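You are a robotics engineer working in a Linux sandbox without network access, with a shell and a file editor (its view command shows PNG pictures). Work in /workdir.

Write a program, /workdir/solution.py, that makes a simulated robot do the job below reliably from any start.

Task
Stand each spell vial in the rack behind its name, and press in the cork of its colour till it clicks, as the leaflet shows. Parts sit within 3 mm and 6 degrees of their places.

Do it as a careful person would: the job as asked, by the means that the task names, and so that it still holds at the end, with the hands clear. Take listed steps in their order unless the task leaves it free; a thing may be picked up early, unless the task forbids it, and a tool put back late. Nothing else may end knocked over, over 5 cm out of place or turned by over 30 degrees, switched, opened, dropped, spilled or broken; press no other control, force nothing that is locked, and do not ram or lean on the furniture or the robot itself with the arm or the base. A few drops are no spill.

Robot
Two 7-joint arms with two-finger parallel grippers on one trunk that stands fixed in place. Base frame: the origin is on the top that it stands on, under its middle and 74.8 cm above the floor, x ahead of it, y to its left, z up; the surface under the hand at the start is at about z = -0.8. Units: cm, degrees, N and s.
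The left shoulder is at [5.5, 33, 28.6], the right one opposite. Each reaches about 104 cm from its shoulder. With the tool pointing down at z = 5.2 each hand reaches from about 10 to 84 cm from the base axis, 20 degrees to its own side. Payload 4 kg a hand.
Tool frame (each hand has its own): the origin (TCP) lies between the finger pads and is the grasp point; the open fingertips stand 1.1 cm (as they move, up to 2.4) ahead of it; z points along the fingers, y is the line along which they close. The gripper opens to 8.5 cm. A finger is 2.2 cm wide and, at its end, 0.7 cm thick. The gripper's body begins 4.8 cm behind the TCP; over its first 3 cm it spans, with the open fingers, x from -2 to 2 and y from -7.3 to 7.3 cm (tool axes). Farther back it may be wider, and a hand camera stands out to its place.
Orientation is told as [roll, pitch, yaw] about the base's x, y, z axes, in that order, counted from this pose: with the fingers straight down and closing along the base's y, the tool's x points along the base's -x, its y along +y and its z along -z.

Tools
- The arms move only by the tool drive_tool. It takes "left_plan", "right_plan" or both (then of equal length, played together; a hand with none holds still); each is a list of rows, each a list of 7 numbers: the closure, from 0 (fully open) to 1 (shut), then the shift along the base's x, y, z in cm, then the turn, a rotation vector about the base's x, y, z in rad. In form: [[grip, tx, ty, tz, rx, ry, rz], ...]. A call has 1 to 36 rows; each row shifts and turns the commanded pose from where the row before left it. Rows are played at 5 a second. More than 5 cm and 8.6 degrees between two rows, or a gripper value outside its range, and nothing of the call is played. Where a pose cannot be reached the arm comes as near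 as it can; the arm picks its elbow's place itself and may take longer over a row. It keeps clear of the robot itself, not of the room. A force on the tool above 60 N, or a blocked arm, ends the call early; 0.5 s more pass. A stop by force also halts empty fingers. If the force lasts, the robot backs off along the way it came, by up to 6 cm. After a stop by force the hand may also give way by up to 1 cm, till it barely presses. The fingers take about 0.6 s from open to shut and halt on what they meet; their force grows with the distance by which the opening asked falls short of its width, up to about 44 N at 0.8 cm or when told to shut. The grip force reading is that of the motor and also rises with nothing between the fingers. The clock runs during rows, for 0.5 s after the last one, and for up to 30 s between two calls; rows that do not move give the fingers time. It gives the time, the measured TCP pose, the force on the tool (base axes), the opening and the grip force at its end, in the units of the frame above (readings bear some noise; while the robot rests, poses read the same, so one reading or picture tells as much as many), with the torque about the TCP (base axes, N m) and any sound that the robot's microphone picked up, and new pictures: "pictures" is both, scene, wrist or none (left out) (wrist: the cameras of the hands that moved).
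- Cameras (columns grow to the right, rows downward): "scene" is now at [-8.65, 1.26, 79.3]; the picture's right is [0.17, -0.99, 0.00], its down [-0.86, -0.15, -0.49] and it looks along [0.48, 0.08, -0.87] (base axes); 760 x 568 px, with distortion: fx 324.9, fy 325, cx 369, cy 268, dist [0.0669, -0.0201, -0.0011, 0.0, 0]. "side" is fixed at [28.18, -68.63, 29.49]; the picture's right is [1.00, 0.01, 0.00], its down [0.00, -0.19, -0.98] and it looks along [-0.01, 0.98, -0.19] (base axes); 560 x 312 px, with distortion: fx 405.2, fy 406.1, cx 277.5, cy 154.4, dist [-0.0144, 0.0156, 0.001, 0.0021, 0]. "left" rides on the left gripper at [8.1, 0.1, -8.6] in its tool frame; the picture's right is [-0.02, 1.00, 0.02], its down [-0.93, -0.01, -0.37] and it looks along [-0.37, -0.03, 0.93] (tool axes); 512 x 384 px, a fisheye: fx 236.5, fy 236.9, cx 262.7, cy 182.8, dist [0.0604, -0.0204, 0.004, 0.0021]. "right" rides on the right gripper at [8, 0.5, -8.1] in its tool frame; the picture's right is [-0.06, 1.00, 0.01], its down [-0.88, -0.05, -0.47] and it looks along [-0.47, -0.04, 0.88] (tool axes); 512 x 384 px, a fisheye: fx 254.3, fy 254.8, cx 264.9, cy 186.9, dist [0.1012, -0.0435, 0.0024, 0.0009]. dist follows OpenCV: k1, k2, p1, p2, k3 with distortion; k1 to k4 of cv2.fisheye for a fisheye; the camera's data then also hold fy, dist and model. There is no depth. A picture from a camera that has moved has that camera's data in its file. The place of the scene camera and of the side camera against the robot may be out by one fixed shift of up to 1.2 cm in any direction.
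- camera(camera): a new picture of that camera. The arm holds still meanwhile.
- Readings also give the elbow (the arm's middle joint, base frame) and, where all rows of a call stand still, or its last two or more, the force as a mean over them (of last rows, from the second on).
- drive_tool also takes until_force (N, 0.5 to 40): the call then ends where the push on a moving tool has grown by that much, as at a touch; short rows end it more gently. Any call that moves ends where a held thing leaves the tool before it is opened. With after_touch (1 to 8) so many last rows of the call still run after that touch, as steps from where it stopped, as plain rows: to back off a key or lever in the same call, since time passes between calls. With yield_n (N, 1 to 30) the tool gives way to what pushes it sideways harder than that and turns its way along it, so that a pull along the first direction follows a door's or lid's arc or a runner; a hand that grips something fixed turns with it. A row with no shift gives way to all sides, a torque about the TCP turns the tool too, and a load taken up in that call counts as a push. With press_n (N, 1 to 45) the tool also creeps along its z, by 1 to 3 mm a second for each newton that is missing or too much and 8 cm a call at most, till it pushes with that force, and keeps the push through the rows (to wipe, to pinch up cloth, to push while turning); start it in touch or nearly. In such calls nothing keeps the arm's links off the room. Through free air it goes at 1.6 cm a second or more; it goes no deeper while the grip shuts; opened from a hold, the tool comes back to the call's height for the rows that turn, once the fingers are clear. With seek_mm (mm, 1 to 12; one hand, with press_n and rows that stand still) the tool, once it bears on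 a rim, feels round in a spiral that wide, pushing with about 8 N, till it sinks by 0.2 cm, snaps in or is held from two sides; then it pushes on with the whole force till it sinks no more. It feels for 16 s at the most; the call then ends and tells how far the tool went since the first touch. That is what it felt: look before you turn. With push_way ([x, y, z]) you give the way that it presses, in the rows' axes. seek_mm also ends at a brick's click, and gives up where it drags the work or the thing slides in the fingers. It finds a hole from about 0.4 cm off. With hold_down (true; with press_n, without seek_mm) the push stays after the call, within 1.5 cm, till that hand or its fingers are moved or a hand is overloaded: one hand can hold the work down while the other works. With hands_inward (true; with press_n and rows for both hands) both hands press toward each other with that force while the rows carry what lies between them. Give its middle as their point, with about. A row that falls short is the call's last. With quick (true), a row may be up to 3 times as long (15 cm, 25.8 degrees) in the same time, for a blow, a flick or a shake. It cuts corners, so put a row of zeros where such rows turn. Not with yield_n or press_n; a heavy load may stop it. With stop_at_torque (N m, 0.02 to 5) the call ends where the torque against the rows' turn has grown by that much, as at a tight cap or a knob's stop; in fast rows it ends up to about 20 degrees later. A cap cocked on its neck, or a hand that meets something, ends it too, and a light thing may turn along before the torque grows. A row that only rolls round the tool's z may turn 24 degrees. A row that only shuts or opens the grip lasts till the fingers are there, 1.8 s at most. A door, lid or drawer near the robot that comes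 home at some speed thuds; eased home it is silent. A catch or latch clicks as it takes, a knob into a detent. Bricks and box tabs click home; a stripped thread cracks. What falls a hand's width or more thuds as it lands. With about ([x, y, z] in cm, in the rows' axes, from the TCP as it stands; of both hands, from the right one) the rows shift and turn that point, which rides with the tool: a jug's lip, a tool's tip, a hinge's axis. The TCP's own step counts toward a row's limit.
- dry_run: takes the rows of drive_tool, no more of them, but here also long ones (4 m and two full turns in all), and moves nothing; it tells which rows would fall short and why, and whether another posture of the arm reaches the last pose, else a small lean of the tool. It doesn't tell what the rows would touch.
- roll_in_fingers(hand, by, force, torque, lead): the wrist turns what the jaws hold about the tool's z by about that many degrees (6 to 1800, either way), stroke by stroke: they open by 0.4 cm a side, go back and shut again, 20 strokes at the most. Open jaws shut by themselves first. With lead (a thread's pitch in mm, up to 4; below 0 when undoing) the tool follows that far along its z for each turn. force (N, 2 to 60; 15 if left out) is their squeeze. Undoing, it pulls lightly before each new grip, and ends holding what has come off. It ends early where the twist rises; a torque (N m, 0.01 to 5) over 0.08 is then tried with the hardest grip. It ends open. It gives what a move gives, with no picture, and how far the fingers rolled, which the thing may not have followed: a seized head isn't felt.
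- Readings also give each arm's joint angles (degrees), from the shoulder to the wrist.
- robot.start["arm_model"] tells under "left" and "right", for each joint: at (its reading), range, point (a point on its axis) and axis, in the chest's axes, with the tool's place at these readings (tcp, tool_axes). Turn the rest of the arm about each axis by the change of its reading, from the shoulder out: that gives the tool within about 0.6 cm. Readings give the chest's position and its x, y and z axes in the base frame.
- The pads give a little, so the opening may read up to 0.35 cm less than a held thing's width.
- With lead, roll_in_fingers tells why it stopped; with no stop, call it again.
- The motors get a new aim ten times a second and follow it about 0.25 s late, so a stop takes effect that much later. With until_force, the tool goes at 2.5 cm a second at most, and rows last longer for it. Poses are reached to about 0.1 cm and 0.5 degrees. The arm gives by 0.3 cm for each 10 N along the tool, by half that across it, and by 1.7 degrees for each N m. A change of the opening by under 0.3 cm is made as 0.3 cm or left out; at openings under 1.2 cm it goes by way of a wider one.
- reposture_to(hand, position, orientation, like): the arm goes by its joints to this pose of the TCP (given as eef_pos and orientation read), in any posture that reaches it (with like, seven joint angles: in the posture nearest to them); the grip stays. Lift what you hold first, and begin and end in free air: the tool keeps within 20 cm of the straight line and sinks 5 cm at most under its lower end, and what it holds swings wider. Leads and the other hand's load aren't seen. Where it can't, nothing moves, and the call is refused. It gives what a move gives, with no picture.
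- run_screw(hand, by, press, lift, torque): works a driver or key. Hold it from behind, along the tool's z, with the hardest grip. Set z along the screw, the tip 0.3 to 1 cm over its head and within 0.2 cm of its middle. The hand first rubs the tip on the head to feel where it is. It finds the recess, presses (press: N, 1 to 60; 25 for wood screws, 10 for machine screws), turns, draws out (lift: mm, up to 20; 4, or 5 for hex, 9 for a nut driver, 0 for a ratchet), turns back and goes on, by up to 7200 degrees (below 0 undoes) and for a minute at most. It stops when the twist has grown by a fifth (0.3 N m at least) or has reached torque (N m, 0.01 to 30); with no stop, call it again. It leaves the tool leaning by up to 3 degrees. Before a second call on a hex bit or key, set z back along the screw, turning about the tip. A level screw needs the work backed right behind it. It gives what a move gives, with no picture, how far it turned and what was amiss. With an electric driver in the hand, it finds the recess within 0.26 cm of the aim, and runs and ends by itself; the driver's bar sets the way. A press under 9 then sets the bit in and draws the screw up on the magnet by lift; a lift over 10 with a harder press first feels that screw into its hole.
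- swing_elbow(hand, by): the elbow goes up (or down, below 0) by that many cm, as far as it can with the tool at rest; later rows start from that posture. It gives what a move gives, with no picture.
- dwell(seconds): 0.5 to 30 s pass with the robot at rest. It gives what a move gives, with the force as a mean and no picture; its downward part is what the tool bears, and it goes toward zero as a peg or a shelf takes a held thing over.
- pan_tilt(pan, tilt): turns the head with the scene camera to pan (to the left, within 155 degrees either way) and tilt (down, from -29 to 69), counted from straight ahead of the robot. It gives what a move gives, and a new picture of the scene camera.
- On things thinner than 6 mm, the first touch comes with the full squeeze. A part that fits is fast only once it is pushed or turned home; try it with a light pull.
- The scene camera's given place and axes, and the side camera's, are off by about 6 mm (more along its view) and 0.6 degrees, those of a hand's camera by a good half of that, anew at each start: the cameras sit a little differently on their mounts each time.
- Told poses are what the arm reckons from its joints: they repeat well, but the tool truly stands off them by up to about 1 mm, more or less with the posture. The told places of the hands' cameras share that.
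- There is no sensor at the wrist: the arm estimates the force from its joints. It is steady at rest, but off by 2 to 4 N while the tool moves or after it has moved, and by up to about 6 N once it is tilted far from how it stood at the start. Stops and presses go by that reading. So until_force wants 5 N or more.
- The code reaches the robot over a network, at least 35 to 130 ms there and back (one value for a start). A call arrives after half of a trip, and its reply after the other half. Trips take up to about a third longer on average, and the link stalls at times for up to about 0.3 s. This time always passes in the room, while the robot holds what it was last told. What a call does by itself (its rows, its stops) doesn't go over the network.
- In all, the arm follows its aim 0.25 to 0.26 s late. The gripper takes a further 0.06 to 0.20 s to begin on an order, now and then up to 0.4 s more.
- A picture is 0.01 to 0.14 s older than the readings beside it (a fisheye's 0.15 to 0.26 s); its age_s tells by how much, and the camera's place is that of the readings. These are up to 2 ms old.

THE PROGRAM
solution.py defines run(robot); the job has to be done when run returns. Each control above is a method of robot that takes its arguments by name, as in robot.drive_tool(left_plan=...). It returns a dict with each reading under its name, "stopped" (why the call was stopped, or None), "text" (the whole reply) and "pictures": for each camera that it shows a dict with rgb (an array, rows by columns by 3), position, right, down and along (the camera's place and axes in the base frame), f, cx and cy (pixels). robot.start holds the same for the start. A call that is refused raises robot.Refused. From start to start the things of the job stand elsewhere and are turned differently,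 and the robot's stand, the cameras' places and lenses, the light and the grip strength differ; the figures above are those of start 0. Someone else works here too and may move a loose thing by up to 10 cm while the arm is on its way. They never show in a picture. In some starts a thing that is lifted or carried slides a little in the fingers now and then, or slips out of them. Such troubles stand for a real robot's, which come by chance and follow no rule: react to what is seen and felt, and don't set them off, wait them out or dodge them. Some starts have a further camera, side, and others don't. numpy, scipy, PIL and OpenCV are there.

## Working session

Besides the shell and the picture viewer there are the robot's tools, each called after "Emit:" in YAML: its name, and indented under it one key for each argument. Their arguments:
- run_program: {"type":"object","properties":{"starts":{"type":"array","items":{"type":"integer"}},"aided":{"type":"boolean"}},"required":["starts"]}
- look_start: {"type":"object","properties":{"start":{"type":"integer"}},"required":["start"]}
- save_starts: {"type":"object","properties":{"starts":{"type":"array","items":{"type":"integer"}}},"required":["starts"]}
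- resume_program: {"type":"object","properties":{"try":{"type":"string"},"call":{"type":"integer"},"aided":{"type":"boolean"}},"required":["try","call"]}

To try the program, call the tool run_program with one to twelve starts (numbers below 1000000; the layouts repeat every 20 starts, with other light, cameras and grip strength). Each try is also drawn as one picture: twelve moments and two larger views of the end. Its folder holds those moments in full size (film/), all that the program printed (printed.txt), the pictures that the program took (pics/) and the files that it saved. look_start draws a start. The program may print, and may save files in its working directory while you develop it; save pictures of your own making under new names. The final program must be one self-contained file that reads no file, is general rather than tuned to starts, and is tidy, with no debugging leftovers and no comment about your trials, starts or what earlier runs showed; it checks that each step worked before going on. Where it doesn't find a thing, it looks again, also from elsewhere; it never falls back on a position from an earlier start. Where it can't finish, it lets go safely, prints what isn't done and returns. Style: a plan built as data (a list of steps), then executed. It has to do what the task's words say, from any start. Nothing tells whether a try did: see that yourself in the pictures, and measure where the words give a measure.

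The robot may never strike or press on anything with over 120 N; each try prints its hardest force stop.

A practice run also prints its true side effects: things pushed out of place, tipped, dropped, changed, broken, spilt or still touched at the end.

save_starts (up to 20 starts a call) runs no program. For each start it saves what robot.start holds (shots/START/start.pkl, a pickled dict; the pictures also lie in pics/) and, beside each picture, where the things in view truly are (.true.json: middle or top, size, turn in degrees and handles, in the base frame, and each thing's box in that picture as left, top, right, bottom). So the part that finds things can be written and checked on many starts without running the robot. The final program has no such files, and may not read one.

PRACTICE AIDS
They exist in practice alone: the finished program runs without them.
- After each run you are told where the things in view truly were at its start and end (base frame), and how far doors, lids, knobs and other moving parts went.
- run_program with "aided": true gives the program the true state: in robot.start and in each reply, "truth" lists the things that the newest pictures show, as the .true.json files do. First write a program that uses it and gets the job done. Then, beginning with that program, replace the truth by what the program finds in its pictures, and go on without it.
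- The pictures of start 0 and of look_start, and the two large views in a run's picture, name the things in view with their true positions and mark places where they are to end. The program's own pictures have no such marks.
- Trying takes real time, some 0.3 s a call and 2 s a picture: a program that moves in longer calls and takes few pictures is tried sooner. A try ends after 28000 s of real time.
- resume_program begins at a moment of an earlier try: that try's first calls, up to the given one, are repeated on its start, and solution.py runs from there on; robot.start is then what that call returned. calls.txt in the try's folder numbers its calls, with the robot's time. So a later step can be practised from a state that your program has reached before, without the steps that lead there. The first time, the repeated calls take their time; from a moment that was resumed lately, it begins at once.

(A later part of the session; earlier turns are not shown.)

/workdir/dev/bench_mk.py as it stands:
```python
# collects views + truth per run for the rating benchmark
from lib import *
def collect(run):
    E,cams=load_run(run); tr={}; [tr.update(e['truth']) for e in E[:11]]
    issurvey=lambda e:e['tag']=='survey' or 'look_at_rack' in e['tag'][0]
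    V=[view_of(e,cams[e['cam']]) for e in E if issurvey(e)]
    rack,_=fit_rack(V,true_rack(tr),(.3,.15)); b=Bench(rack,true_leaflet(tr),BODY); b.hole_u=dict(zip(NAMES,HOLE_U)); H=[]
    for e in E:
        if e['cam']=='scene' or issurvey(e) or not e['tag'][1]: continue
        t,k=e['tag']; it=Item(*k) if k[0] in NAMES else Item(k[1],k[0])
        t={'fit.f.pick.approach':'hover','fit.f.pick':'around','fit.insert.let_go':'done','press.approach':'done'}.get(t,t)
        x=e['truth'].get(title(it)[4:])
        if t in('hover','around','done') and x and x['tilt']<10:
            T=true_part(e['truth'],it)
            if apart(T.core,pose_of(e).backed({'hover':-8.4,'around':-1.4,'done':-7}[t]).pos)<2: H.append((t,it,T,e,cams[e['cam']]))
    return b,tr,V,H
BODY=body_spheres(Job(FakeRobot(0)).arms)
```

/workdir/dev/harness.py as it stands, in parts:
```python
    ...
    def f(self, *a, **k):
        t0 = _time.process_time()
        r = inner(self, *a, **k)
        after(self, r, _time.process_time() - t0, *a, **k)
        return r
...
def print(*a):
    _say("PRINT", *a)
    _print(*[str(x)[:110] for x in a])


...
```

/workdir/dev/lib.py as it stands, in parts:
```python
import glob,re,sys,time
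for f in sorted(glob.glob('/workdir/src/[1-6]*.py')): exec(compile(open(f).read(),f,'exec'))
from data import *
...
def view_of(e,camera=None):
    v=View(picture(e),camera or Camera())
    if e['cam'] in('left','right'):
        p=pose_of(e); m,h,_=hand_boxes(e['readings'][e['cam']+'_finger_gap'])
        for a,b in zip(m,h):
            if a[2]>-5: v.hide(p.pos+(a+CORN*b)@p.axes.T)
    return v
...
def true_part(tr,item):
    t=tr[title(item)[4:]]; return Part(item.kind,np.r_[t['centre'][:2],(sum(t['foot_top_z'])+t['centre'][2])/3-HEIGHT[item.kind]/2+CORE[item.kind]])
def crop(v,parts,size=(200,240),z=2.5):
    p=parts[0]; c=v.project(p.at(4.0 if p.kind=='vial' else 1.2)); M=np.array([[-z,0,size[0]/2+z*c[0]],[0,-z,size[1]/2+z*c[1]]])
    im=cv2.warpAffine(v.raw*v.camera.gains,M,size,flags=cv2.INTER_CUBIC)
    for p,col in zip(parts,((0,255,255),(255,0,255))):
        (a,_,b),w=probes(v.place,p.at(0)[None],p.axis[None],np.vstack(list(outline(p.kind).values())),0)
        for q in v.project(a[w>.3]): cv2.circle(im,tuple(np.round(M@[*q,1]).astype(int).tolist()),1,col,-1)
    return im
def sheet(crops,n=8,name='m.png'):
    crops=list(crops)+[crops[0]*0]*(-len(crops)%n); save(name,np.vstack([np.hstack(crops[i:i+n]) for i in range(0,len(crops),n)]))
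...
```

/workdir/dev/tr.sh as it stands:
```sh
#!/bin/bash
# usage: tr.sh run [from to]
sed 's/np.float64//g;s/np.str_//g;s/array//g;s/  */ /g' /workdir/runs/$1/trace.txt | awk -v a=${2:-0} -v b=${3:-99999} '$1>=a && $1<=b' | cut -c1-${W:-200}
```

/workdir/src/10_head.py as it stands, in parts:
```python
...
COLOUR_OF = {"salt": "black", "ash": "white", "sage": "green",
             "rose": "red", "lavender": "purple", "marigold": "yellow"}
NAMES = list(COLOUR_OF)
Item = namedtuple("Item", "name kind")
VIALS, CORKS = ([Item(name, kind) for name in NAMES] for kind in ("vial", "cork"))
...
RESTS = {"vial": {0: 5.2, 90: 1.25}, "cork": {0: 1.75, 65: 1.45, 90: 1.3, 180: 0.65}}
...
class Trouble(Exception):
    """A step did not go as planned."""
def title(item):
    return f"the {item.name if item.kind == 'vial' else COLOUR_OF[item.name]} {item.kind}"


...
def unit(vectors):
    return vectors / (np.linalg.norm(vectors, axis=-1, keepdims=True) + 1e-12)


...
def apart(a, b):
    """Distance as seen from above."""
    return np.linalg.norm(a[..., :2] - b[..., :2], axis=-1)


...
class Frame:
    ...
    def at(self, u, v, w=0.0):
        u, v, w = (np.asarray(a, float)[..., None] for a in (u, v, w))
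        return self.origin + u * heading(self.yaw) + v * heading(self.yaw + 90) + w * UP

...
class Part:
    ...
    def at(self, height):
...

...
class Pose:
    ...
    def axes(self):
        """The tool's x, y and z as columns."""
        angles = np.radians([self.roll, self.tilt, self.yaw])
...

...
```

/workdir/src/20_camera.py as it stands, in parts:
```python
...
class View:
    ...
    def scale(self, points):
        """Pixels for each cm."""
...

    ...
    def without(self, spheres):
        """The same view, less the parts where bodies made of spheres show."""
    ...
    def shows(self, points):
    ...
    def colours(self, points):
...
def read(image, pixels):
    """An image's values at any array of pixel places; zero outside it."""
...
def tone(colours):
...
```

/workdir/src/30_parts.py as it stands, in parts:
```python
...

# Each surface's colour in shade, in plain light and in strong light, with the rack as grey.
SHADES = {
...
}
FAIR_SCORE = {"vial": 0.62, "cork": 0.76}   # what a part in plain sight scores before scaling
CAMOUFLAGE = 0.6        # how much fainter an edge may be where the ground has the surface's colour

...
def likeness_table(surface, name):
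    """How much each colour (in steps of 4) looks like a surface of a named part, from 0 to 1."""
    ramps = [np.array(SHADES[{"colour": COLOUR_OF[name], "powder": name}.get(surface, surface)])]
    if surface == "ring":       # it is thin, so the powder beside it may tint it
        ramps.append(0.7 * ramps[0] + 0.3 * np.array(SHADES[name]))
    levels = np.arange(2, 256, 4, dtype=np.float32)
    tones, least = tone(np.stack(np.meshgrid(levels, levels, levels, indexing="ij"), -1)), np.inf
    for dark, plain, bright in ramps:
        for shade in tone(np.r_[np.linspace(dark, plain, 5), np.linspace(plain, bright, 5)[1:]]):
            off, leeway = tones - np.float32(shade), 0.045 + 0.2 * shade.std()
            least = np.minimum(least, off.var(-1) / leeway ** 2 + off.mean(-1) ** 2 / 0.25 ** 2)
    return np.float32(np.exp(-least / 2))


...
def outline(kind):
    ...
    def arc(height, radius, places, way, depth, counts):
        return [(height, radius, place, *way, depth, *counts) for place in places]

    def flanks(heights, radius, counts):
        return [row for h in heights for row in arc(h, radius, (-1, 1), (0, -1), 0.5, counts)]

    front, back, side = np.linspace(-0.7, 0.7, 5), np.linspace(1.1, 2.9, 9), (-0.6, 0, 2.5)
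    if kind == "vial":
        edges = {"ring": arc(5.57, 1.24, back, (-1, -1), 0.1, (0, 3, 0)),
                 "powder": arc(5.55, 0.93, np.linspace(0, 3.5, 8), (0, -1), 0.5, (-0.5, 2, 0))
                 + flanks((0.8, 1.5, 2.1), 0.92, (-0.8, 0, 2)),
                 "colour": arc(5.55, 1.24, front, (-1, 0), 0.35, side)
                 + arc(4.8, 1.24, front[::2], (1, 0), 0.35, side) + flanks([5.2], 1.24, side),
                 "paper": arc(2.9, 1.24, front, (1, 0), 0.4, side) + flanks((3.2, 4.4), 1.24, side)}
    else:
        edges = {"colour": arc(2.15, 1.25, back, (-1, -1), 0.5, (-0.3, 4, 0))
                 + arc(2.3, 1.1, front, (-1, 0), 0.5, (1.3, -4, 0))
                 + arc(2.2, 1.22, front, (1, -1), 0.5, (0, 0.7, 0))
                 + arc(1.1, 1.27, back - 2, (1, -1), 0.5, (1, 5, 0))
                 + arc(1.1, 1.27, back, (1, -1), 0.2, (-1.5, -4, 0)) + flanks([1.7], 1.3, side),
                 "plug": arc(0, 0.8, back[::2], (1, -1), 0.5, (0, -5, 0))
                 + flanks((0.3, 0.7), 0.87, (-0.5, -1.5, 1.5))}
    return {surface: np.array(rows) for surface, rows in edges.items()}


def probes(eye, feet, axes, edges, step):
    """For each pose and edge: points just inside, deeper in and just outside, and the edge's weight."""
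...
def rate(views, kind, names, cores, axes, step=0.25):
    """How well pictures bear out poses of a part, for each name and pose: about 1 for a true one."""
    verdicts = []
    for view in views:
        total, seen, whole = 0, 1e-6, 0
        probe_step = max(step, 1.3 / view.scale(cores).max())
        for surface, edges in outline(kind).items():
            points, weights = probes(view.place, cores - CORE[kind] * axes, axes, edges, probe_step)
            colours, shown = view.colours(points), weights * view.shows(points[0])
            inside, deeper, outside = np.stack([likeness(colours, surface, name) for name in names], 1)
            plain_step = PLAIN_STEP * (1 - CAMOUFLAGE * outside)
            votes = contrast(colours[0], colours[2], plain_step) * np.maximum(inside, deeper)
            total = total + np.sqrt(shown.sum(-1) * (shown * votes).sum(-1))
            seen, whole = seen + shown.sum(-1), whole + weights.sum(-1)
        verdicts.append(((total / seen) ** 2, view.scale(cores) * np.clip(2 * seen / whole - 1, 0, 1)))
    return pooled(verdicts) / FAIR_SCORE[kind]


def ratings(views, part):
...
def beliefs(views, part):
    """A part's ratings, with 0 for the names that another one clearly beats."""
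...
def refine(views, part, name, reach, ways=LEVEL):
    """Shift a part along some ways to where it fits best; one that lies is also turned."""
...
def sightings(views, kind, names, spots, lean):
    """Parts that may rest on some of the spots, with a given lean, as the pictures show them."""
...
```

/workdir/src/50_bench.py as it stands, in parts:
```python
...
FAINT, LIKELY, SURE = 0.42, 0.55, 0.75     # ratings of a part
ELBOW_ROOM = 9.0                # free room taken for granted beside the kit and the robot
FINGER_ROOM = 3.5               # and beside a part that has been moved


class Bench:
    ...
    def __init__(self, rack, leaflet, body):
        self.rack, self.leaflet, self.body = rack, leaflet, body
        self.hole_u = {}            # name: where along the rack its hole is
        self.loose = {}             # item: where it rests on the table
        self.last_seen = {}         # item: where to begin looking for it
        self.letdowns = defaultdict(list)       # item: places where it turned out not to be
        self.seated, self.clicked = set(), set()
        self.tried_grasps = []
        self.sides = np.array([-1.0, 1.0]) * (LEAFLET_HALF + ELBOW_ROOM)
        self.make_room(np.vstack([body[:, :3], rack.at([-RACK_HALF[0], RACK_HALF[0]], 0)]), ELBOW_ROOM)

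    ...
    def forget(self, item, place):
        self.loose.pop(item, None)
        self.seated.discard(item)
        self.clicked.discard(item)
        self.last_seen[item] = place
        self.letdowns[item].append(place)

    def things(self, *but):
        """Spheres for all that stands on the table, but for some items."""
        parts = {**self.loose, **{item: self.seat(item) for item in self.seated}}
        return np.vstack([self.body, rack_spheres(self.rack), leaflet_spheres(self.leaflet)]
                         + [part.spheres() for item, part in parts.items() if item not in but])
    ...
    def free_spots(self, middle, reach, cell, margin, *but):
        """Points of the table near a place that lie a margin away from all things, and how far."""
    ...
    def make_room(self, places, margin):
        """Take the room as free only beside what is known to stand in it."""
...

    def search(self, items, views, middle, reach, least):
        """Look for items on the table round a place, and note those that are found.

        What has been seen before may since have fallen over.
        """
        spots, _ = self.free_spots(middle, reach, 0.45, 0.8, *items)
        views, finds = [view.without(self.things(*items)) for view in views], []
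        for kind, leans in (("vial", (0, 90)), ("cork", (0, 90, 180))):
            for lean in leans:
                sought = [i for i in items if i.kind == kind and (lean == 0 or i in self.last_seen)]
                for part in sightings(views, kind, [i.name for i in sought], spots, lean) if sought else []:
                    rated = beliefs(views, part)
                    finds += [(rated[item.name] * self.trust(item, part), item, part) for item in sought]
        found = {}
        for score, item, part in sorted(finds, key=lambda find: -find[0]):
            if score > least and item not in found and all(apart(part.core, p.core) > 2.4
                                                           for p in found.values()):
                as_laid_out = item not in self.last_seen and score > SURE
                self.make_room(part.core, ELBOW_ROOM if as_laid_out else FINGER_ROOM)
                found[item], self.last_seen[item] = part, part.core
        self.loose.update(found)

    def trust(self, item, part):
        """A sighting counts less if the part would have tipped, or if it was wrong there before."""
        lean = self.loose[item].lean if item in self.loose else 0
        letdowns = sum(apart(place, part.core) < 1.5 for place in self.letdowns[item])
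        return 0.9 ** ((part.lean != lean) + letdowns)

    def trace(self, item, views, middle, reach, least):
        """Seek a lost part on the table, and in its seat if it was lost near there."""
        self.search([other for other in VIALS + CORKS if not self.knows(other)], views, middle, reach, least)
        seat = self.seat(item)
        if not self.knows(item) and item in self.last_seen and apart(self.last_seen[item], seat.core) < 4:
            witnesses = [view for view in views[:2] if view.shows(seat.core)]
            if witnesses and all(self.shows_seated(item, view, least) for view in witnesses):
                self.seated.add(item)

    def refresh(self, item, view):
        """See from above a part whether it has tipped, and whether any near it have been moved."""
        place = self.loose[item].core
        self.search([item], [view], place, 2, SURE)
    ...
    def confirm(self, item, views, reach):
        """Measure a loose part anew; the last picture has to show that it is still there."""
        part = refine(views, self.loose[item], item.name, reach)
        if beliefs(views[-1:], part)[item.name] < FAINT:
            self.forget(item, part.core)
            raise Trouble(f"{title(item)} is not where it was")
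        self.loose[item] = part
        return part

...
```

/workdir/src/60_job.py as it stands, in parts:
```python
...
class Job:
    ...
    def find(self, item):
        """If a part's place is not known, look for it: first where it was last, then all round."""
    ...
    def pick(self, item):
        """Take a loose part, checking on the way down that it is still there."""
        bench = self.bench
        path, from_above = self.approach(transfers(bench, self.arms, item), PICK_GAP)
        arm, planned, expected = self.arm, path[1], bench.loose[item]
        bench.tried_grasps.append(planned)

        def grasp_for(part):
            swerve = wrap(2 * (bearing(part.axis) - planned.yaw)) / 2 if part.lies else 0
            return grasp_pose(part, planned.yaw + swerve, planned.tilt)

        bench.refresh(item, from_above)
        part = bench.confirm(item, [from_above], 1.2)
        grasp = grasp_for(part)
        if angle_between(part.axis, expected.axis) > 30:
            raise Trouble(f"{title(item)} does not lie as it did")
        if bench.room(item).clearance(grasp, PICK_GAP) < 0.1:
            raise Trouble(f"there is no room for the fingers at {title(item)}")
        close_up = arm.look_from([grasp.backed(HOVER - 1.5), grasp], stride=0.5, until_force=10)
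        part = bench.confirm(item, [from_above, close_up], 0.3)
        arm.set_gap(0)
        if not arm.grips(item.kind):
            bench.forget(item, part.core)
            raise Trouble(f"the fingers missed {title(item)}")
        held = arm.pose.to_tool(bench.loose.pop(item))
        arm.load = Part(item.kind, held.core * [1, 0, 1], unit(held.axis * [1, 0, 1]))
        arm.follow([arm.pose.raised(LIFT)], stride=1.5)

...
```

```bash
cd /workdir && cat > dev/ed.py <<'E'
def sub(f,a,b):
    s=open(f).read(); assert s.count(a)==1,(f,a,s.count(a)); open(f,'w').write(s.replace(a,b))
def between(f,a,b,new):
    s=open(f).read(); assert s.count(a)==1,(f,a,s.count(a)); i=s.index(a); j=s.index(b,i+len(a)); open(f,'w').write(s[:i]+new+s[j:])
H,C,P,M,B,J=['/workdir/src/'+x for x in('10_head.py','20_camera.py','30_parts.py','40_motion.py','50_bench.py','60_job.py')]
E
cd dev && python3 - <<'E'
from ed import *
between(B,'    def search(self','    def trace(','''    def search(self, items, views, middle, reach, least):
        """Look for items on the table round a place, and note those that are found.

        Vials come first and are then blanked out, since a vial's top may pass for a cork.
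        """
        missing = list(items)
        for kind in RESTS:
            sought = [item for item in missing if item.kind == kind]
            if not sought:
                continue
            spots, _ = self.free_spots(middle, reach, 0.45, 0.8, *missing)
            things, taken = self.things(*missing), []
            for score, item, part in self.candidates(sought, [view.without(things) for view in views], spots):
                if (item in missing and score > min(least, 0.85 * self.first_score.get(item, 1))
                        and all(apart(part.core, other) > 2.4 for other in taken)):
                    as_laid_out = item not in self.last_seen and score > SURE
                    self.make_room(part.core, ELBOW_ROOM if as_laid_out else FINGER_ROOM)
                    self.loose[item], self.last_seen[item] = part, part.core
                    self.first_score.setdefault(item, score)
                    missing.remove(item)
                    taken.append(part.core)

    def candidates(self, items, views, spots):
        """Finds (score, item, part) of one kind, the best first. What was seen before may have tipped."""
        kind, finds = items[0].kind, []
        for lean in RESTS[kind]:
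            sought = [item for item in items if lean == 0 or item in self.last_seen]
            for part in sightings(views, kind, [item.name for item in sought], spots, lean) if sought else []:
                rated = beliefs(views, part)
                finds += [(rated[item.name] * self.trust(item, part), item, part) for item in sought]
        return sorted(finds, key=lambda find: -find[0])

    def trust(self, item, part):
        """A sighting counts less if the part would have tipped or strayed, or was not there before."""
        tipped = part.lean != (self.loose[item].lean if item in self.loose else 0)
        strayed = apart(part.core, self.rack.origin) - KIT_REACH
        if item in self.last_seen:
            strayed = min(strayed, apart(part.core, self.last_seen[item]) - SHOVE)
        letdowns = sum(apart(place, part.core) < 1.5 for place in self.letdowns[item])
        return 0.9 ** (tipped + max(strayed, 0) / 2 + letdowns)

''')
sub(B,'''FINGER_ROOM = 3.5               # and beside a part that has been moved
''','''FINGER_ROOM = 3.5               # and beside a part that has been moved
KIT_REACH, SHOVE = 36.0, 12.0   # how far a part is expected from the rack, and from where it was
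''')
sub(B,'''        self.letdowns = defaultdict''','''        self.first_score = {}       # item: how clearly it showed when it was first found
        self.letdowns = defaultdict''')
sub(B,'''        self.last_seen[item] = place
        self.letdowns[item].append(place)
''','''        self.last_seen[item] = place

    def let_down(self, item):
        """A loose part turned out not to be where it was thought to be."""
        self.letdowns[item].append(self.loose[item].core)
        self.forget(item, self.loose[item].core)
''')
sub(B,'''            self.forget(item, part.core)
            raise Trouble(f"{title(item)} is not where it was")''','''            self.let_down(item)
            raise Trouble(f"{title(item)} is not where it was")''')
sub(J,'''            bench.forget(item, part.core)
            raise Trouble(f"the fingers missed''','''            bench.let_down(item)
            raise Trouble(f"the fingers missed''')
E
cat b2.py b3.py
cat > b4.py <<'E'
# survey: own score, error and best false score for each item
import bench_mk,lib
from bench_mk import *
if os.environ.get('PATCH'): exec(os.environ['PATCH'],lib.__dict__)
for run in sum((sorted(glob.glob('../runs/'+a)) for a in sys.argv[1:]),[]):
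    b,tr,V,H=collect(run); ALL=[]; c=b.candidates
    def cand(*a):
        r=c(*a); ALL.extend(r); return r
    b.candidates=cand; b.search(VIALS+CORKS,V,b.rack.at(0,-10),42,LIKELY); o=[]
    for it in VIALS+CORKS:
        if title(it)[4:] not in tr: o.append('  -  '); continue
        T=true_part(tr,it); own=max([s for s,i,p in ALL if i==it and apart(p.core,T.core)<.8]+[0]); f=max([s for s,i,p in ALL if i==it and apart(p.core,T.core)>.8]+[0])
        o.append('%3d/%2d%s'%(100*own,100*f,'' if it in b.loose and apart(b.loose[it].core,T.core)<.6 else '!'))
    print(run[-8:],*o)
E
python3 b4.py '008*' '009*' '011*'
```

```text
from bench_mk import *
crops=[]
for run,n,kind in (('008_start12','ash','vial'),('009_start0','marigold','cork'),('009_start0','salt','cork'),('008_start3','sage','vial')):
    b,tr,V,H=collect('../runs/'+run); spots,_=b.free_spots(b.rack.at(0,-10),42,.45,.8); W=[v.without(b.things()) for v in V]
    parts=sightings(W,kind,NAMES,spots,0); T=[true_part(tr,Item(m,kind)) for m in NAMES]
    p=max((p for p in parts if all(apart(p.core,x.core)>.8 for x in T)),key=lambda p:ratings(W,p)[n]) if n in('ash','marigold') else T[NAMES.index(n)]
    print(run,p.core.round(1),[round(ratings([v],p)[n],2) for v in W]); crops+=[crop(v,[p],(160,200),2.5) for v in W]
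sheet(crops,10)
# does refresh disturb a correct state?
from bench_mk import *
n=0
for run in sum((sorted(glob.glob('../runs/'+a)) for a in sys.argv[1:]),[]):
    b,tr,V,H=collect(run); b.search(VIALS+CORKS,V,b.rack.at(0,-10),42,SURE); print(run[-8:],'missing',[i for i in VIALS+CORKS if i not in b.loose])
    for t,it,T,e,c in H:
        if t=='done': b.loose.pop(it,None); b.seated.add(it)
        if t!='hover': continue
        v=view_of(e,c); T.core[2]=b.table+CORE[it.kind]; b.loose[it]=T; b.last_seen[it]=T.core; was=dict(b.loose); t0=time.time(); b.refresh(it,v); n+=1
        for o,p in b.loose.items():
            if p.lean or apart(p.core,was[o].core)>.4: print('  CHANGED',e['n'],it,o,was[o].core.round(1),p.core.round(1),p.lean,ratings([v],p)[o.name],ratings([v],was[o])[o.name]); b.loose[o]=was[o]
print(n,time.time()-t0)
8_start1 115/ 0 110/58 104/ 0  95/ 0  87/ 0 107/ 0 113/ 0 120/52  91/ 0  99/ 0  98/ 0  93/ 0
_start11  87/24  98/ 0  77/ 0  82/ 0  96/ 0  94/36 107/26 118/37  99/ 0  94/ 0 108/ 0  99/ 0
_start12  83/ 0 105/89  83/ 0  78/ 0  89/ 0  95/40 102/ 0 119/32  94/ 0 104/ 0  99/ 0  82/ 0
8_start2  94/46!  91/108!  88/ 0  88/ 0  90/ 0 103/ 0 107/ 0 121/50  84/ 0  93/ 0  98/ 0  82/ 0
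8_start3  92/ 0 107/92  57/ 0  90/ 0  99/ 0 100/34 106/ 0 113/34  89/ 0 103/ 0 109/ 0  87/ 0
8_start4  97/ 0 104/54  87/ 0  96/ 0  97/ 0 104/ 0 108/33 114/33  92/ 0  97/ 0 102/ 0  91/36
8_start5 108/52 117/55  99/ 0  90/ 0  98/ 0  96/ 0  99/34 119/34  88/ 0  96/ 0  92/ 0  82/ 0
8_start6 104/54 112/87  98/ 0  86/ 0  91/ 0  91/ 0 105/38 113/27  92/ 0 100/ 0  96/ 0  79/24
8_start7  88/49  87/43  91/ 0  88/39  87/ 0 100/ 0 100/ 0 119/36 104/ 0 107/ 0 107/ 0 102/ 0
8_start9  97/46 112/81  97/ 0  92/ 0 101/ 0 107/ 0 106/ 0 122/40  86/ 0  98/ 0 100/ 0  94/ 0
9_start0  83/18 101/79  69/ 0  79/ 0  91/ 0  97/ 0 107/ 0  95/ 0  92/ 0  85/ 0 101/ 0  67/52
9_start4  96/ 0 107/50  86/ 0  93/ 0  97/ 0 100/ 0 106/34 116/21  93/ 0  98/ 0 102/ 0  90/ 0
_start23 108/ 0 116/71  79/ 0  81/ 0  90/ 0  89/ 0 100/32 104/ 0  98/ 0 100/ 0 103/ 0  81/ 0
_start25 104/ 0 118/64  95/ 0  91/ 0  96/ 0  90/ 0 109/32 123/46  90/ 0  95/ 0  94/ 0 100/ 0
_start26  96/49 112/93 102/ 0  84/ 0  99/ 0  99/47 101/ 0 120/40  98/ 0 101/ 0  98/ 0 100/24
_start28  78/ 0  97/94  84/ 0  78/ 0  89/ 0  87/39 103/ 0 111/32 100/ 0  91/ 0  98/ 0  60/41
_start35  96/ 0!  77/108!  92/ 0  74/ 0  91/ 0  87/ 0  95/ 0 108/64  94/ 0  85/ 0 101/ 0  98/ 0
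_start56  98/ 0  97/47  91/ 0  85/ 0  94/ 0  97/ 0 105/ 0 116/29  86/ 0  77/ 0  98/ 0  89/ 0
```

```bash
cd /workdir/dev && cat > d7.py <<'E'
import bench_mk,lib
from bench_mk import *
crops=[]
for run in sys.argv[1:]:
    b,tr,V,H=collect('../runs/'+run)
    spots,_=b.free_spots(b.rack.at(0,-10),42,.45,.8); W=[v.without(b.things()) for v in V]
    F=b.candidates(VIALS,W,spots)
    for s,i,p in [f for f in F if f[1].name=='ash'][:2]:
        near=min(NAMES,key=lambda n:apart(true_part(tr,Item(n,'vial')).core,p.core))
        print(run,p.core.round(1),near,'%.1f'%apart(true_part(tr,Item(near,'vial')).core,p.core),'ash %.2f salt %.2f'%(s,ratings(W,p)['salt']),['%d/%d'%(100*r['ash'],100*r['salt']) for v in W for r in [ratings([v],p)]])
        vs=sorted([v for v in W if v.shows(p.core)>.5],key=lambda v:-v.scale(p.core))[:6]
        crops+=[crop(v,[p],(200,170),2.5) for v in vs]+[np.zeros((170,200,3))]*(6-len(vs))
sheet(crops,6)
E
python3 d7.py 008_start2 011_start35 011_start28; ./tr.sh 011_start35 0 130 | head -20
```

```text
008_start2 [ 9.4 19.9  4.5] salt 0.3 ash 1.08 salt 0.94 ['1/1', '95/78', '0/0', '91/77', '0/0', '31/24', '98/84', '79/81', '94/83', '0/0']
008_start2 [ 41.2 -21.9   4.5] ash 0.0 ash 0.91 salt 0.31 ['89/29', '0/0', '0/0', '88/28', '0/0', '63/19', '44/13', '0/0', '0/0', '74/30']
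011_start35 [31.2 19.   5.2] salt 0.2 ash 1.08 salt 0.97 ['90/76', '92/85', '0/0', '0/0', '0/0', '105/92', '46/42', '0/0', '93/85', '0/0']
011_start35 [ 22.  -36.1   5.2] ash 0.1 ash 0.78 salt 0.21 ['74/17', '59/14', '0/0', '0/0', '0/0', '52/13', '73/23', '0/0', '0/0', '0/0']
011_start28 [ 23.2 -24.4   5. ] ash 0.1 ash 0.98 salt 0.39 ['83/22', '66/22', '0/0', '6/2', '0/0', '18/11', '97/42', '0/0', '91/49', '0/0']
011_start28 [14.1 25.5  5. ] salt 0.2 ash 0.95 salt 0.79 ['84/69', '82/61', '0/0', '0/0', '0/0', '83/71', '69/63', '0/0', '0/0', '0/0']
 4.3 fold right (0.0, 85.0, 108.0) [ 30. 0. -10. 85. 0. 108. 130.]
 8.3 fold right (0.0, 12.0, 110.0) [ 30. 1. -11. 11. 1. 111. 130.]
 10.6 fold left (0.0, 85.0, 108.0) [ 36. 0. -5. 85. 0. 108. 130.]
 14.6 fold left (0.0, 12.0, 110.0) [ 35. 0. -6. 12. 1. 110. 130.]
 22.2 fold right (15.0, 85.0, 80.0) [ 40. 15. -2. 85. 1. 80. 129.]
 45.4 fold right (0.0, 85.0, 108.0) [ 40. -0. 0. 85. 0. 108. 130.]
 49.4 fold right (0.0, 12.0, 110.0) [ 38. 0. -1. 12. -1. 110. 130.]
 53.4 fold left (15.0, 85.0, 80.0) [ 56. 15. 1. 85. -0. 80. 130.]
 71.6 learn Frame(origin=([34.80099315, -7.59549176, 3.64907768]), yaw=(-98.40007702984302)) true ([34.9, -7.6, 1.8], -98.0, [0.0, 3.6]) sides [-42. 41.] 10 views 8.8s
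 71.6 101/0.0 78/0.0 93/0.1 73/0.1 93/0.0 87/0.1 95/0.0 109/0.0 95/0.1 86/0.1 102/0.0 98/0.0
 85.6 fold left (0.0, 85.0, 108.0) [ 44. -0. 4. 85. 0. 108. 130.]
 89.6 fold left (0.0, 12.0, 110.0) [ 41. 1. 2. 9. -1. 112. 130.]
 93.6 fold right (15.0, 85.0, 80.0) [ 39. 15. -3. 85. 1. 80. 129.]
 98.3 confirm 12 salt vial 1.02 err [-0.06 -0.04 0.1 ] tilt 0
 102.7 confirm 13 salt vial 1.07 err [-0.03 -0.03 0.1 ] tilt 0
 105.6 picked salt vial right [31.2 19.1 9.8] 16 0 gap 2.48 q [ 59. 48. -10. 73. 9. 60. 126.]
 108.3 load 14 slide 0.00 err [-0. 0.01 0.14] tilt 0 gap 2.48
 110.9 load 15 slide 0.00 err [-0.04 -0.02 0.15] tilt 0 gap 2.48
 114.7 touch True above end 0.82 [-1.2, -1.9, 2.5]
 117.5 seated 16 0.96 err [ 0.02 -0.06 0.1 ] tilt 0
```

View /workdir/pics/m.png

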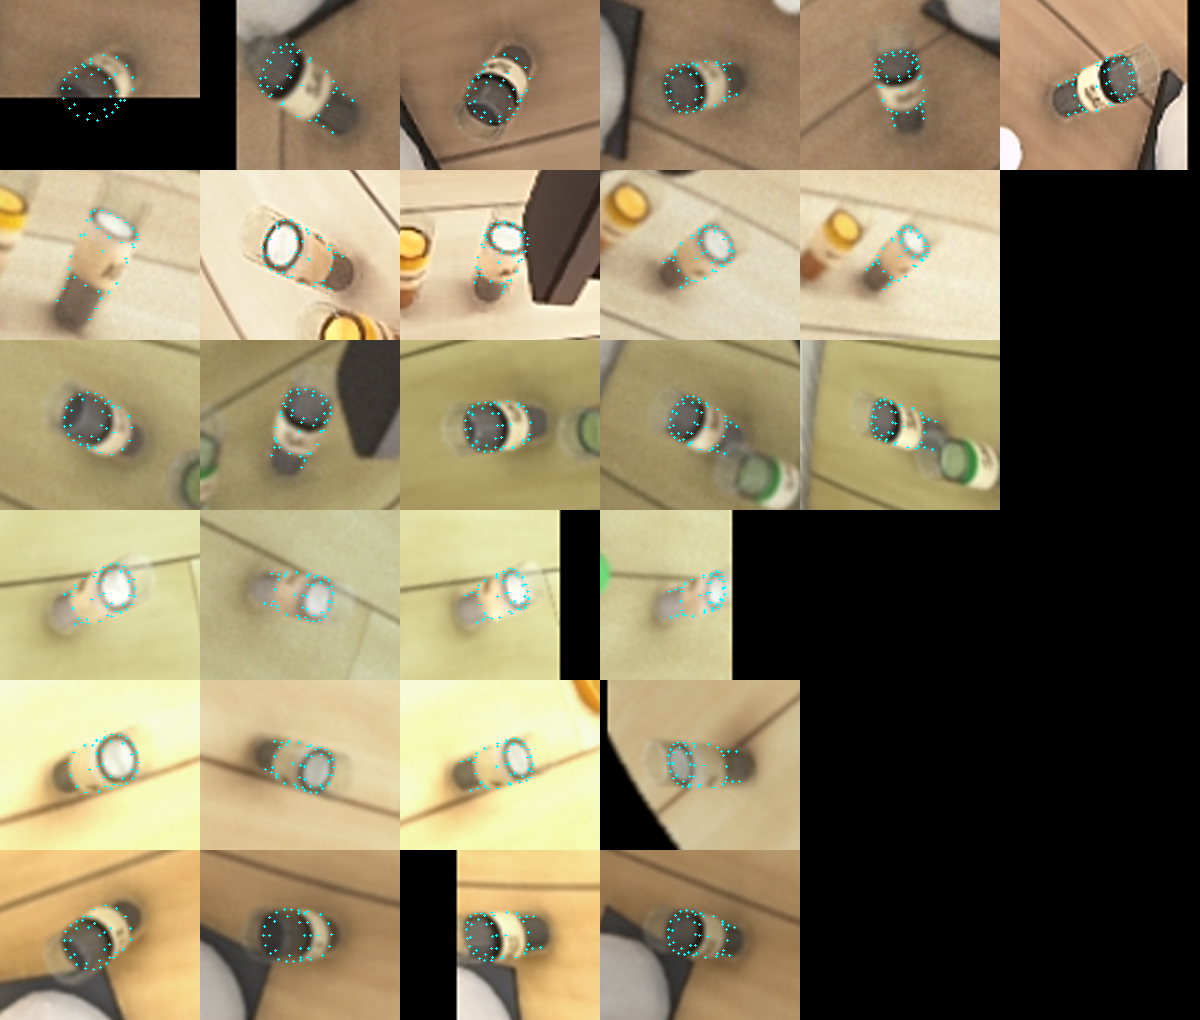

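```bash
cd /workdir/dev && cat > c10.py <<'E'
from bench_mk import *
D=defaultdict(list)
def take(v,p,name):
    if v.shows(p.core)<1 or v.shows(p.at(1.5))<1 or ratings([v],p)[name]<.45: return
    t=unit((v.place-p.core)*[1,1,0]); steep=unit(v.place-p.core)[2]
    if p.kind=='vial':
        D['top',name].append(v.colours(p.at(5.55)))
        if steep<.88: D['flank',name].append(v.colours(p.at(1.2)+.9*t)); D['band',name].append(v.colours(p.at(5.17)+1.24*t))
    else:
        D['captop',name].append(v.colours(p.at(2.4)))
        if steep<.92: D['capside',name].append(v.colours(p.at(1.65)+1.3*t))
for run in sum((sorted(glob.glob('../runs/'+a)) for a in sys.argv[1:]),[]):
    b,tr,V,H=collect(run); W=[v.without(b.things()) for v in V]
    for it in VIALS+CORKS:
        if title(it)[4:] in tr:
            p=refine(W,true_part(tr,it),it.name,.1)
            for v in W: take(v,p,it.name)
    for t,it,T,e,c in H:
        v=view_of(e,c)
        if t=='hover': take(v,refine([v],T,it.name,.1),it.name)
for k in sorted(D):
    a=np.array(D[k]); a=a[np.argsort(a.sum(1))]; n=len(a)
    print('%-8s %-9s %3d'%(*k,n),*[np.median(a[int(n*l):max(int(n*h),int(n*l)+1)],0).astype(int) for l,h in((0,.04),(.04,.15),(.4,.6),(.85,.96),(.96,1))])
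E
python3 c10.py '008*' '009*' '011*'
```

```text
band     ash        88 [139 118 100] [152 134 113] [184 169 144] [224 205 176] [237 228 201]
band     lavender   96 [74 36 84] [82 41 97] [101  49 123] [116  56 151] [131  62 166]
band     marigold   94 [138  98  22] [155 114  19] [180 132  32] [215 162  36] [238 197  46]
band     rose       98 [92 14 10] [101  28  19] [131  33  25] [159  42  39] [169  50  54]
band     sage       83 [38 92 34] [47 99 43] [ 54 116  52] [ 60 140  65] [ 81 139  71]
band     salt       95 [22 17 12] [28 23 15] [39 32 24] [62 52 44] [96 87 75]
capside  ash       122 [106  98  86] [131 117  98] [180 166 146] [204 192 174] [220 213 197]
capside  lavender  130 [42 23 40] [49 25 46] [68 37 69] [ 89  46 102] [104  55 121]
capside  marigold  113 [74 50  8] [86 61 11] [123  92  20] [178 133  33] [190 153  36]
capside  rose       94 [83 24 16] [103  24  19] [127  33  30] [152  45  41] [158  50  54]
capside  sage      109 [29 53 21] [34 62 27] [44 75 34] [55 97 44] [ 65 112  54]
capside  salt       83 [30 22 16] [33 26 20] [41 33 26] [53 43 32] [60 48 40]
captop   ash       153 [198 196 187] [211 208 197] [230 236 237] [248 252 257] [246 250 267]
captop   lavender  154 [113  57 140] [131  71 166] [162  92 206] [198 119 237] [214 150 256]
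captop   marigold  137 [220 192  49] [208 206 105] [232 234 152] [245 250 210] [246 250 234]
captop   rose      174 [167  47  42] [178  48  46] [208  61  64] [225 102 104] [237 142 142]
captop   sage      157 [ 50 121  56] [ 63 142  77] [ 89 178 102] [118 216 131] [156 233 156]
captop   salt      172 [45 40 37] [52 47 44] [66 63 61] [107 103  99] [133 130 128]
flank    ash        88 [68 56 43] [80 68 54] [103  92  73] [127 117  96] [173 161 145]
flank    lavender   96 [70 60 62] [76 65 67] [88 75 83] [103  91 104] [121 102 124]
flank    marigold   94 [79 54 40] [88 63 41] [122  81  50] [156 119  73] [160 138 120]
flank    rose       98 [68 49 44] [79 51 47] [93 63 55] [110  76  68] [124 102  86]
flank    sage       83 [73 69 51] [79 76 56] [92 91 67] [106 104  78] [114 117  92]
flank    salt       95 [56 54 46] [68 62 52] [79 71 63] [91 83 75] [101 111  83]
top      ash       100 [145 139 127] [165 162 151] [188 188 177] [227 231 216] [245 247 236]
top      lavender  112 [ 85  69 108] [103  88 122] [127 111 149] [146 129 171] [164 144 195]
top      marigold  108 [176 115  33] [201 150  56] [224 180  82] [243 209 104] [256 219 116]
top      rose      123 [134  60  66] [144  69  77] [178  88  94] [199 110 114] [234 119 138]
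top      sage      109 [38 40 21] [108 117  77] [128 136  93] [144 157 111] [158 169 118]
top      salt      117 [52 48 45] [68 64 60] [92 85 78] [108 103  94] [120 113 106]
```

```bash
cd /workdir/dev && (python3 b1.py '008*' '009*' '011*' > /tmp/b1_old.txt; tail -8 /tmp/b1_old.txt; grep -c odd /tmp/b1_old.txt) && python3 - <<'E'
from ed import *
between(P,"# Each surface's colour","FAIR_SCORE",'''# Colours, with the rack as grey: the darkest and the brightest of a flank, then of a top.
SHADES = {
    "black": [(20, 17, 14), (62, 54, 46), (45, 40, 37), (120, 116, 114)],
    "white": [(118, 108, 92), (232, 222, 200), (190, 186, 176), (252, 252, 252)],
    "green": [(20, 44, 16), (62, 136, 64), (50, 120, 56), (126, 220, 136)],
    "red": [(82, 20, 16), (172, 46, 46), (160, 42, 40), (236, 110, 114)],
    "purple": [(46, 24, 44), (122, 58, 152), (110, 55, 134), (200, 126, 242)],
    "yellow": [(84, 58, 10), (230, 190, 44), (215, 186, 46), (250, 252, 215)],
    "salt": [(44, 41, 38), (91, 83, 75), (48, 44, 42), (112, 106, 98)],
    "ash": [(76, 66, 54), (150, 140, 122), (146, 140, 128), (240, 240, 230)],
    "sage": [(62, 63, 42), (110, 112, 82), (96, 102, 70), (154, 165, 116)],
    "rose": [(74, 50, 44), (128, 78, 72), (134, 62, 68), (220, 110, 122)],
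    "lavender": [(68, 58, 62), (116, 98, 120), (90, 74, 108), (163, 143, 192)],
    "marigold": [(86, 58, 40), (166, 118, 64), (178, 120, 40), (255, 215, 110)],
    "ring": [(45, 42, 38), (85, 76, 66), (85, 76, 66), (135, 118, 98)],
    "paper": [(120, 100, 74), (190, 168, 130), (190, 168, 130), (252, 248, 225)],
    "plug": [(90, 58, 34), (180, 125, 75), (180, 125, 75), (245, 205, 150)],
}
''')
between(P,"    ramps = [np.array(SHADES[","            off, leeway",'''    stuff = {"colour": COLOUR_OF[name], "powder": name}.get(surface.split()[0], surface)
    ramps = np.reshape(SHADES[stuff], (2, 2, 3)).astype(float)
    if surface.endswith("top"):
        ramps = ramps[1:]
    elif surface == "ring":     # it is thin, so the powder beside it may tint it
        ramps = np.r_[ramps, 0.7 * ramps + 0.3 * np.reshape(SHADES[name], (2, 2, 3))]
    elif surface != stuff:
        ramps[1, 1] = ramps[1].mean(0) * GL + ramps[1, 1] * (1 - GL)
    levels = np.arange(2, 256, 4, dtype=np.float32)
    tones, least = tone(np.stack(np.meshgrid(levels, levels, levels, indexing="ij"), -1)), np.inf
    for dark, bright in ramps:
        for shade in tone(np.linspace(dark, bright, 5)):
''')
sub(P,'CAMOUFLAGE = 0.6 ','GL = 0.7\nRIM = (0, 1.4, 0)\nCAMOUFLAGE = 0.6 ')
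sub(P,'''"powder": arc(5.55, 0.93, np.linspace(0, 3.5, 8), (0, -1), 0.5, (-0.5, 2, 0))
                 + flanks(''','''"powder top": arc(5.55, 0.93, np.linspace(0, 3.5, 8), (0, -1), 0.5, (-0.5, 2, 0)),
                 "powder": flanks(''')
sub(P,'''{"colour": arc(2.15, 1.25, back, (-1, -1), 0.5, (-0.3, 4, 0))
                 + arc(2.3, 1.1, front, (-1, 0), 0.5, (1.3, -4, 0))
                 + arc(2.2, 1.22, front, (1, -1), 0.5, (0, 0.7, 0))
''','''{"colour top": arc(2.15, 1.25, back, (-1, -1), 0.5, (-0.3, 4, 0))
                 + arc(2.2, 1.22, front, (1, -1), 0.5, RIM),
                 "colour": arc(2.3, 1.1, front, (-1, 0), 0.5, (1.3, -4, 0))
''')
sub(P,'''            points, weights = probes(view.place''','''            if axes[0, 2] < 0.8:    # a top that doesn't face up is lit like any other side
                surface = surface.split()[0]
            points, weights = probes(view.place''')
E
python3 b1.py '008*' '009*' '011*' > /tmp/b1_new.txt & python3 b4.py '008*' '009*' '011*'; wait;  tail -8 /tmp/b1_new.txt; grep -c odd /tmp/b1_new.txt
```

```text
vial survey       sal 78-96 f54| ash 77-106 f89| sag 57-90 f37| ros 74-87 f39| lav 87-92 f38| mar 87-97 f47|
vial hover   0.16 sal 72-100 f64| ash 98-113 f59| sag 69-88 f31| ros 76-88 f36| lav 82-92 f21| mar 79-92 f44|
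vial around  0.15 sal 89-109 f53| ash 91-104 f53| sag 69-91 f28| ros 69-98 f26| lav 77-98 f0| mar 80-98 f34|
vial done    0.12 sal 88-105 f0| ash 103-115 f0| sag 75-84 f0| ros 78-91 f0| lav 73-87 f0| mar 77-100 f0|
cork survey       sal 95-105 f67| ash 95-117 f68| sag 84-92 f8| ros 77-98 f3| lav 92-99 f6| mar 60-90 f67|
cork hover   0.16 sal 92-102 f40| ash 98-113 f57| sag 87-98 f0| ros 72-94 f0| lav 89-99 f0| mar 72-104 f29|
cork around  0.17 sal 75-90 f18| ash 68-98 f43| sag 38-95 f0| ros 76-92 f7| lav 0-93 f0| mar 74-105 f32|
cork done    0.15 sal 85-104 f0| ash 78-108 f0| sag 82-94 f0| ros 80-97 f0| lav 90-97 f0| mar 77-100 f0|
14
8_start1 117/ 0 111/56 105/ 0 103/ 0  85/ 0 110/ 0 112/52 114/24  95/ 0 101/ 0 101/ 0  97/47
_start11  90/21  97/ 0  79/ 0  84/ 0  95/ 0  98/36 104/25 112/23 100/ 0  93/ 0 106/ 0  95/ 0
_start12  84/ 0 106/91  87/ 0  80/ 0  87/ 0  94/45 103/ 0 117/ 0  95/ 0  97/ 0 100/ 0 100/42
8_start2 106/ 0  97/55  91/ 0  98/ 0  89/ 0 106/ 0 105/ 0 117/ 0  85/ 0  85/ 0  95/ 0  94/20
8_start3  95/ 0 108/46  57/ 0  92/ 0 100/ 0 101/40 106/ 0 111/ 0  89/ 0  94/ 0 106/ 0 105/49
8_start4 102/ 0 106/53  89/34  98/ 0  99/ 0 107/ 0 108/33 114/18  97/ 0  98/ 0 103/ 0  96/ 0
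8_start5 110/52 117/54 100/ 0  95/ 0  97/ 0 100/ 0 103/26 117/ 0  93/ 0 101/ 0  99/ 0  93/16
8_start6 108/55 113/52 100/ 0 100/ 0  89/ 0  96/ 0 106/33 110/ 0  96/ 0 104/ 0  99/ 0  89/24
8_start7  88/45  90/44  94/ 0  91/ 0  86/ 0 101/ 0 100/ 0 116/21 105/ 0 104/ 0 106/ 0 102/ 0
8_start9 100/45 113/47 100/ 0  99/ 0 102/ 0 109/ 0 108/61 117/26  93/ 0 102/ 0 102/ 0 103/ 0
9_start0  84/ 0 103/24  71/ 0  78/ 0  91/ 0  99/62 109/ 0  95/ 0  97/ 0  93/ 0 104/ 0  81/57
9_start4 100/ 0 108/49  87/ 0  97/ 0 100/ 0 102/38 104/34 114/18  97/ 0  99/ 0 104/ 0  96/ 0
_start23 110/ 0 117/65  79/43  92/ 0  93/ 0  98/ 0 104/29 100/ 0  97/ 0  91/ 0 100/ 0  90/ 0
_start25 104/44 118/62  97/ 0  93/ 0  94/ 0  93/ 0 108/27 115/ 0  93/ 0  95/ 0  98/ 0 104/20
_start26  99/49 113/52 103/ 0  87/ 0  98/ 0 102/53 102/ 0 116/33  97/ 0  97/ 0  98/ 0 104/26
_start28  86/ 0 100/39  88/36  75/ 0  91/ 0  85/46 104/ 0 108/ 0 100/ 0  93/ 0  98/ 0  77/43
_start35 103/ 0  81/92  94/ 0  81/ 0  93/ 0  95/ 0  94/ 0 103/37  96/ 0  82/ 0 101/ 0  99/ 0
_start56 100/ 0  99/45  92/ 0  89/ 0  95/ 0  98/ 0 109/ 0 116/ 0  90/ 0  83/ 0 103/ 0  95/47
vial survey       sal 84-100 f55| ash 81-107 f91| sag 57-91 f43| ros 75-92 f34| lav 85-94 f24| mar 85-100 f62|
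vial hover   0.16 sal 75-99 f67| ash 97-112 f53| sag 56-90 f39| ros 76-89 f31| lav 86-92 f0| mar 86-97 f45|
vial around  0.16 sal 88-107 f57| ash 88-92 f47| sag 55-90 f38| ros 70-88 f27| lav 67-86 f0| mar 57-81 f33|
vial done    0.12 sal 93-107 f0| ash 101-110 f0| sag 77-85 f0| ros 73-91 f0| lav 75-89 f0| mar 79-105 f0|
cork survey       sal 94-104 f68| ash 95-114 f55| sag 85-96 f1| ros 82-96 f50| lav 95-101 f2| mar 77-96 f70|
cork hover   0.16 sal 95-103 f43| ash 95-108 f49| sag 87-100 f0| ros 75-96 f12| lav 92-100 f0| mar 80-101 f35|
cork around  0.18 sal 58-89 f12| ash 36-80 f4| sag 17-80 f0| ros 71-82 f12| lav 0-69 f0| mar 43-78 f46|
cork done    0.16 sal 87-106 f0| ash 77-104 f0| sag 85-97 f0| ros 77-96 f0| lav 89-98 f0| mar 90-97 f0|
16
```

```bash
cd /workdir/dev && grep "odd\|weak" /tmp/b1_new.txt; echo; grep "odd" /tmp/b1_old.txt | grep cork; python3 d7.py 008_start12 011_start35; cp ../pics/m.png ../pics/m1.png
```

```text
  weak _start12 ash vial [1.07 0.91]
  odd _start12 63 around sage cork 0.18 f0.00 err 0.56
  odd 8_start6 12 hover ash vial 1.11 f0.53 err 0.10
  odd 8_start7 12 hover salt vial 1.27 f0.68 err 0.04
  odd 9_start0 57 hover ash cork 1.01 f0.49 err 0.17
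  odd 9_start4 78 around lavender cork 0.53 f0.00 err 0.17
  odd _start23 13 around salt vial 1.05 f0.57 err 0.07
  odd _start25 49 around ash cork 0.37 f0.01 err 0.13
  odd _start25 67 around lavender cork 0.00 f0.00 err 0.51
  odd _start25 71 around lavender cork 0.12 f0.00 err 0.13
  odd _start25 77 around marigold cork 0.43 f0.00 err 0.14
  odd _start26 18 around ash vial 1.17 f0.47 err 0.07
  odd _start26 37 hover marigold vial 0.97 f0.45 err 0.09
  odd _start26 73 around marigold cork 0.43 f0.00 err 0.02
  weak _start28 marigold cork [0.78 0.71]
  odd _start28 13 around salt vial 1.32 f0.26 err 0.34
  odd _start28 143 done marigold cork 0.90 f0.00 err 0.30
  odd _start56 73 around marigold cork 0.78 f0.46 err 0.06

  odd _start12 63 around sage cork 0.39 f0.00 err 0.02
  odd 9_start0 57 hover ash cork 0.99 f0.57 err 0.17
  odd _start25 67 around lavender cork 0.00 f0.00 err 0.28
  odd _start25 71 around lavender cork 0.46 f0.00 err 0.06
008_start12 [ 28.2 -16.    4.4] ash 0.1 ash 1.07 salt 0.41 ['108/39', '21/9', '0/0', '99/33', '82/36', '71/30', '89/39', '0/0', '85/30', '0/0']
008_start12 [12.1 24.1  4.4] lavender 8.8 ash 0.91 salt 0.24 ['0/0', '62/18', '0/0', '0/0', '0/0', '113/24', '31/16', '0/0', '9/3', '0/0']
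011_start35 [31.3 19.   5.2] salt 0.1 ash 0.93 salt 1.04 ['82/84', '80/94', '0/0', '0/0', '0/0', '84/94', '33/38', '0/0', '80/91', '0/0']
011_start35 [ 22.  -36.1   5.2] ash 0.1 ash 0.81 salt 0.19 ['78/16', '63/13', '0/0', '0/0', '0/0', '55/11', '75/21', '0/0', '0/0', '0/0']
```

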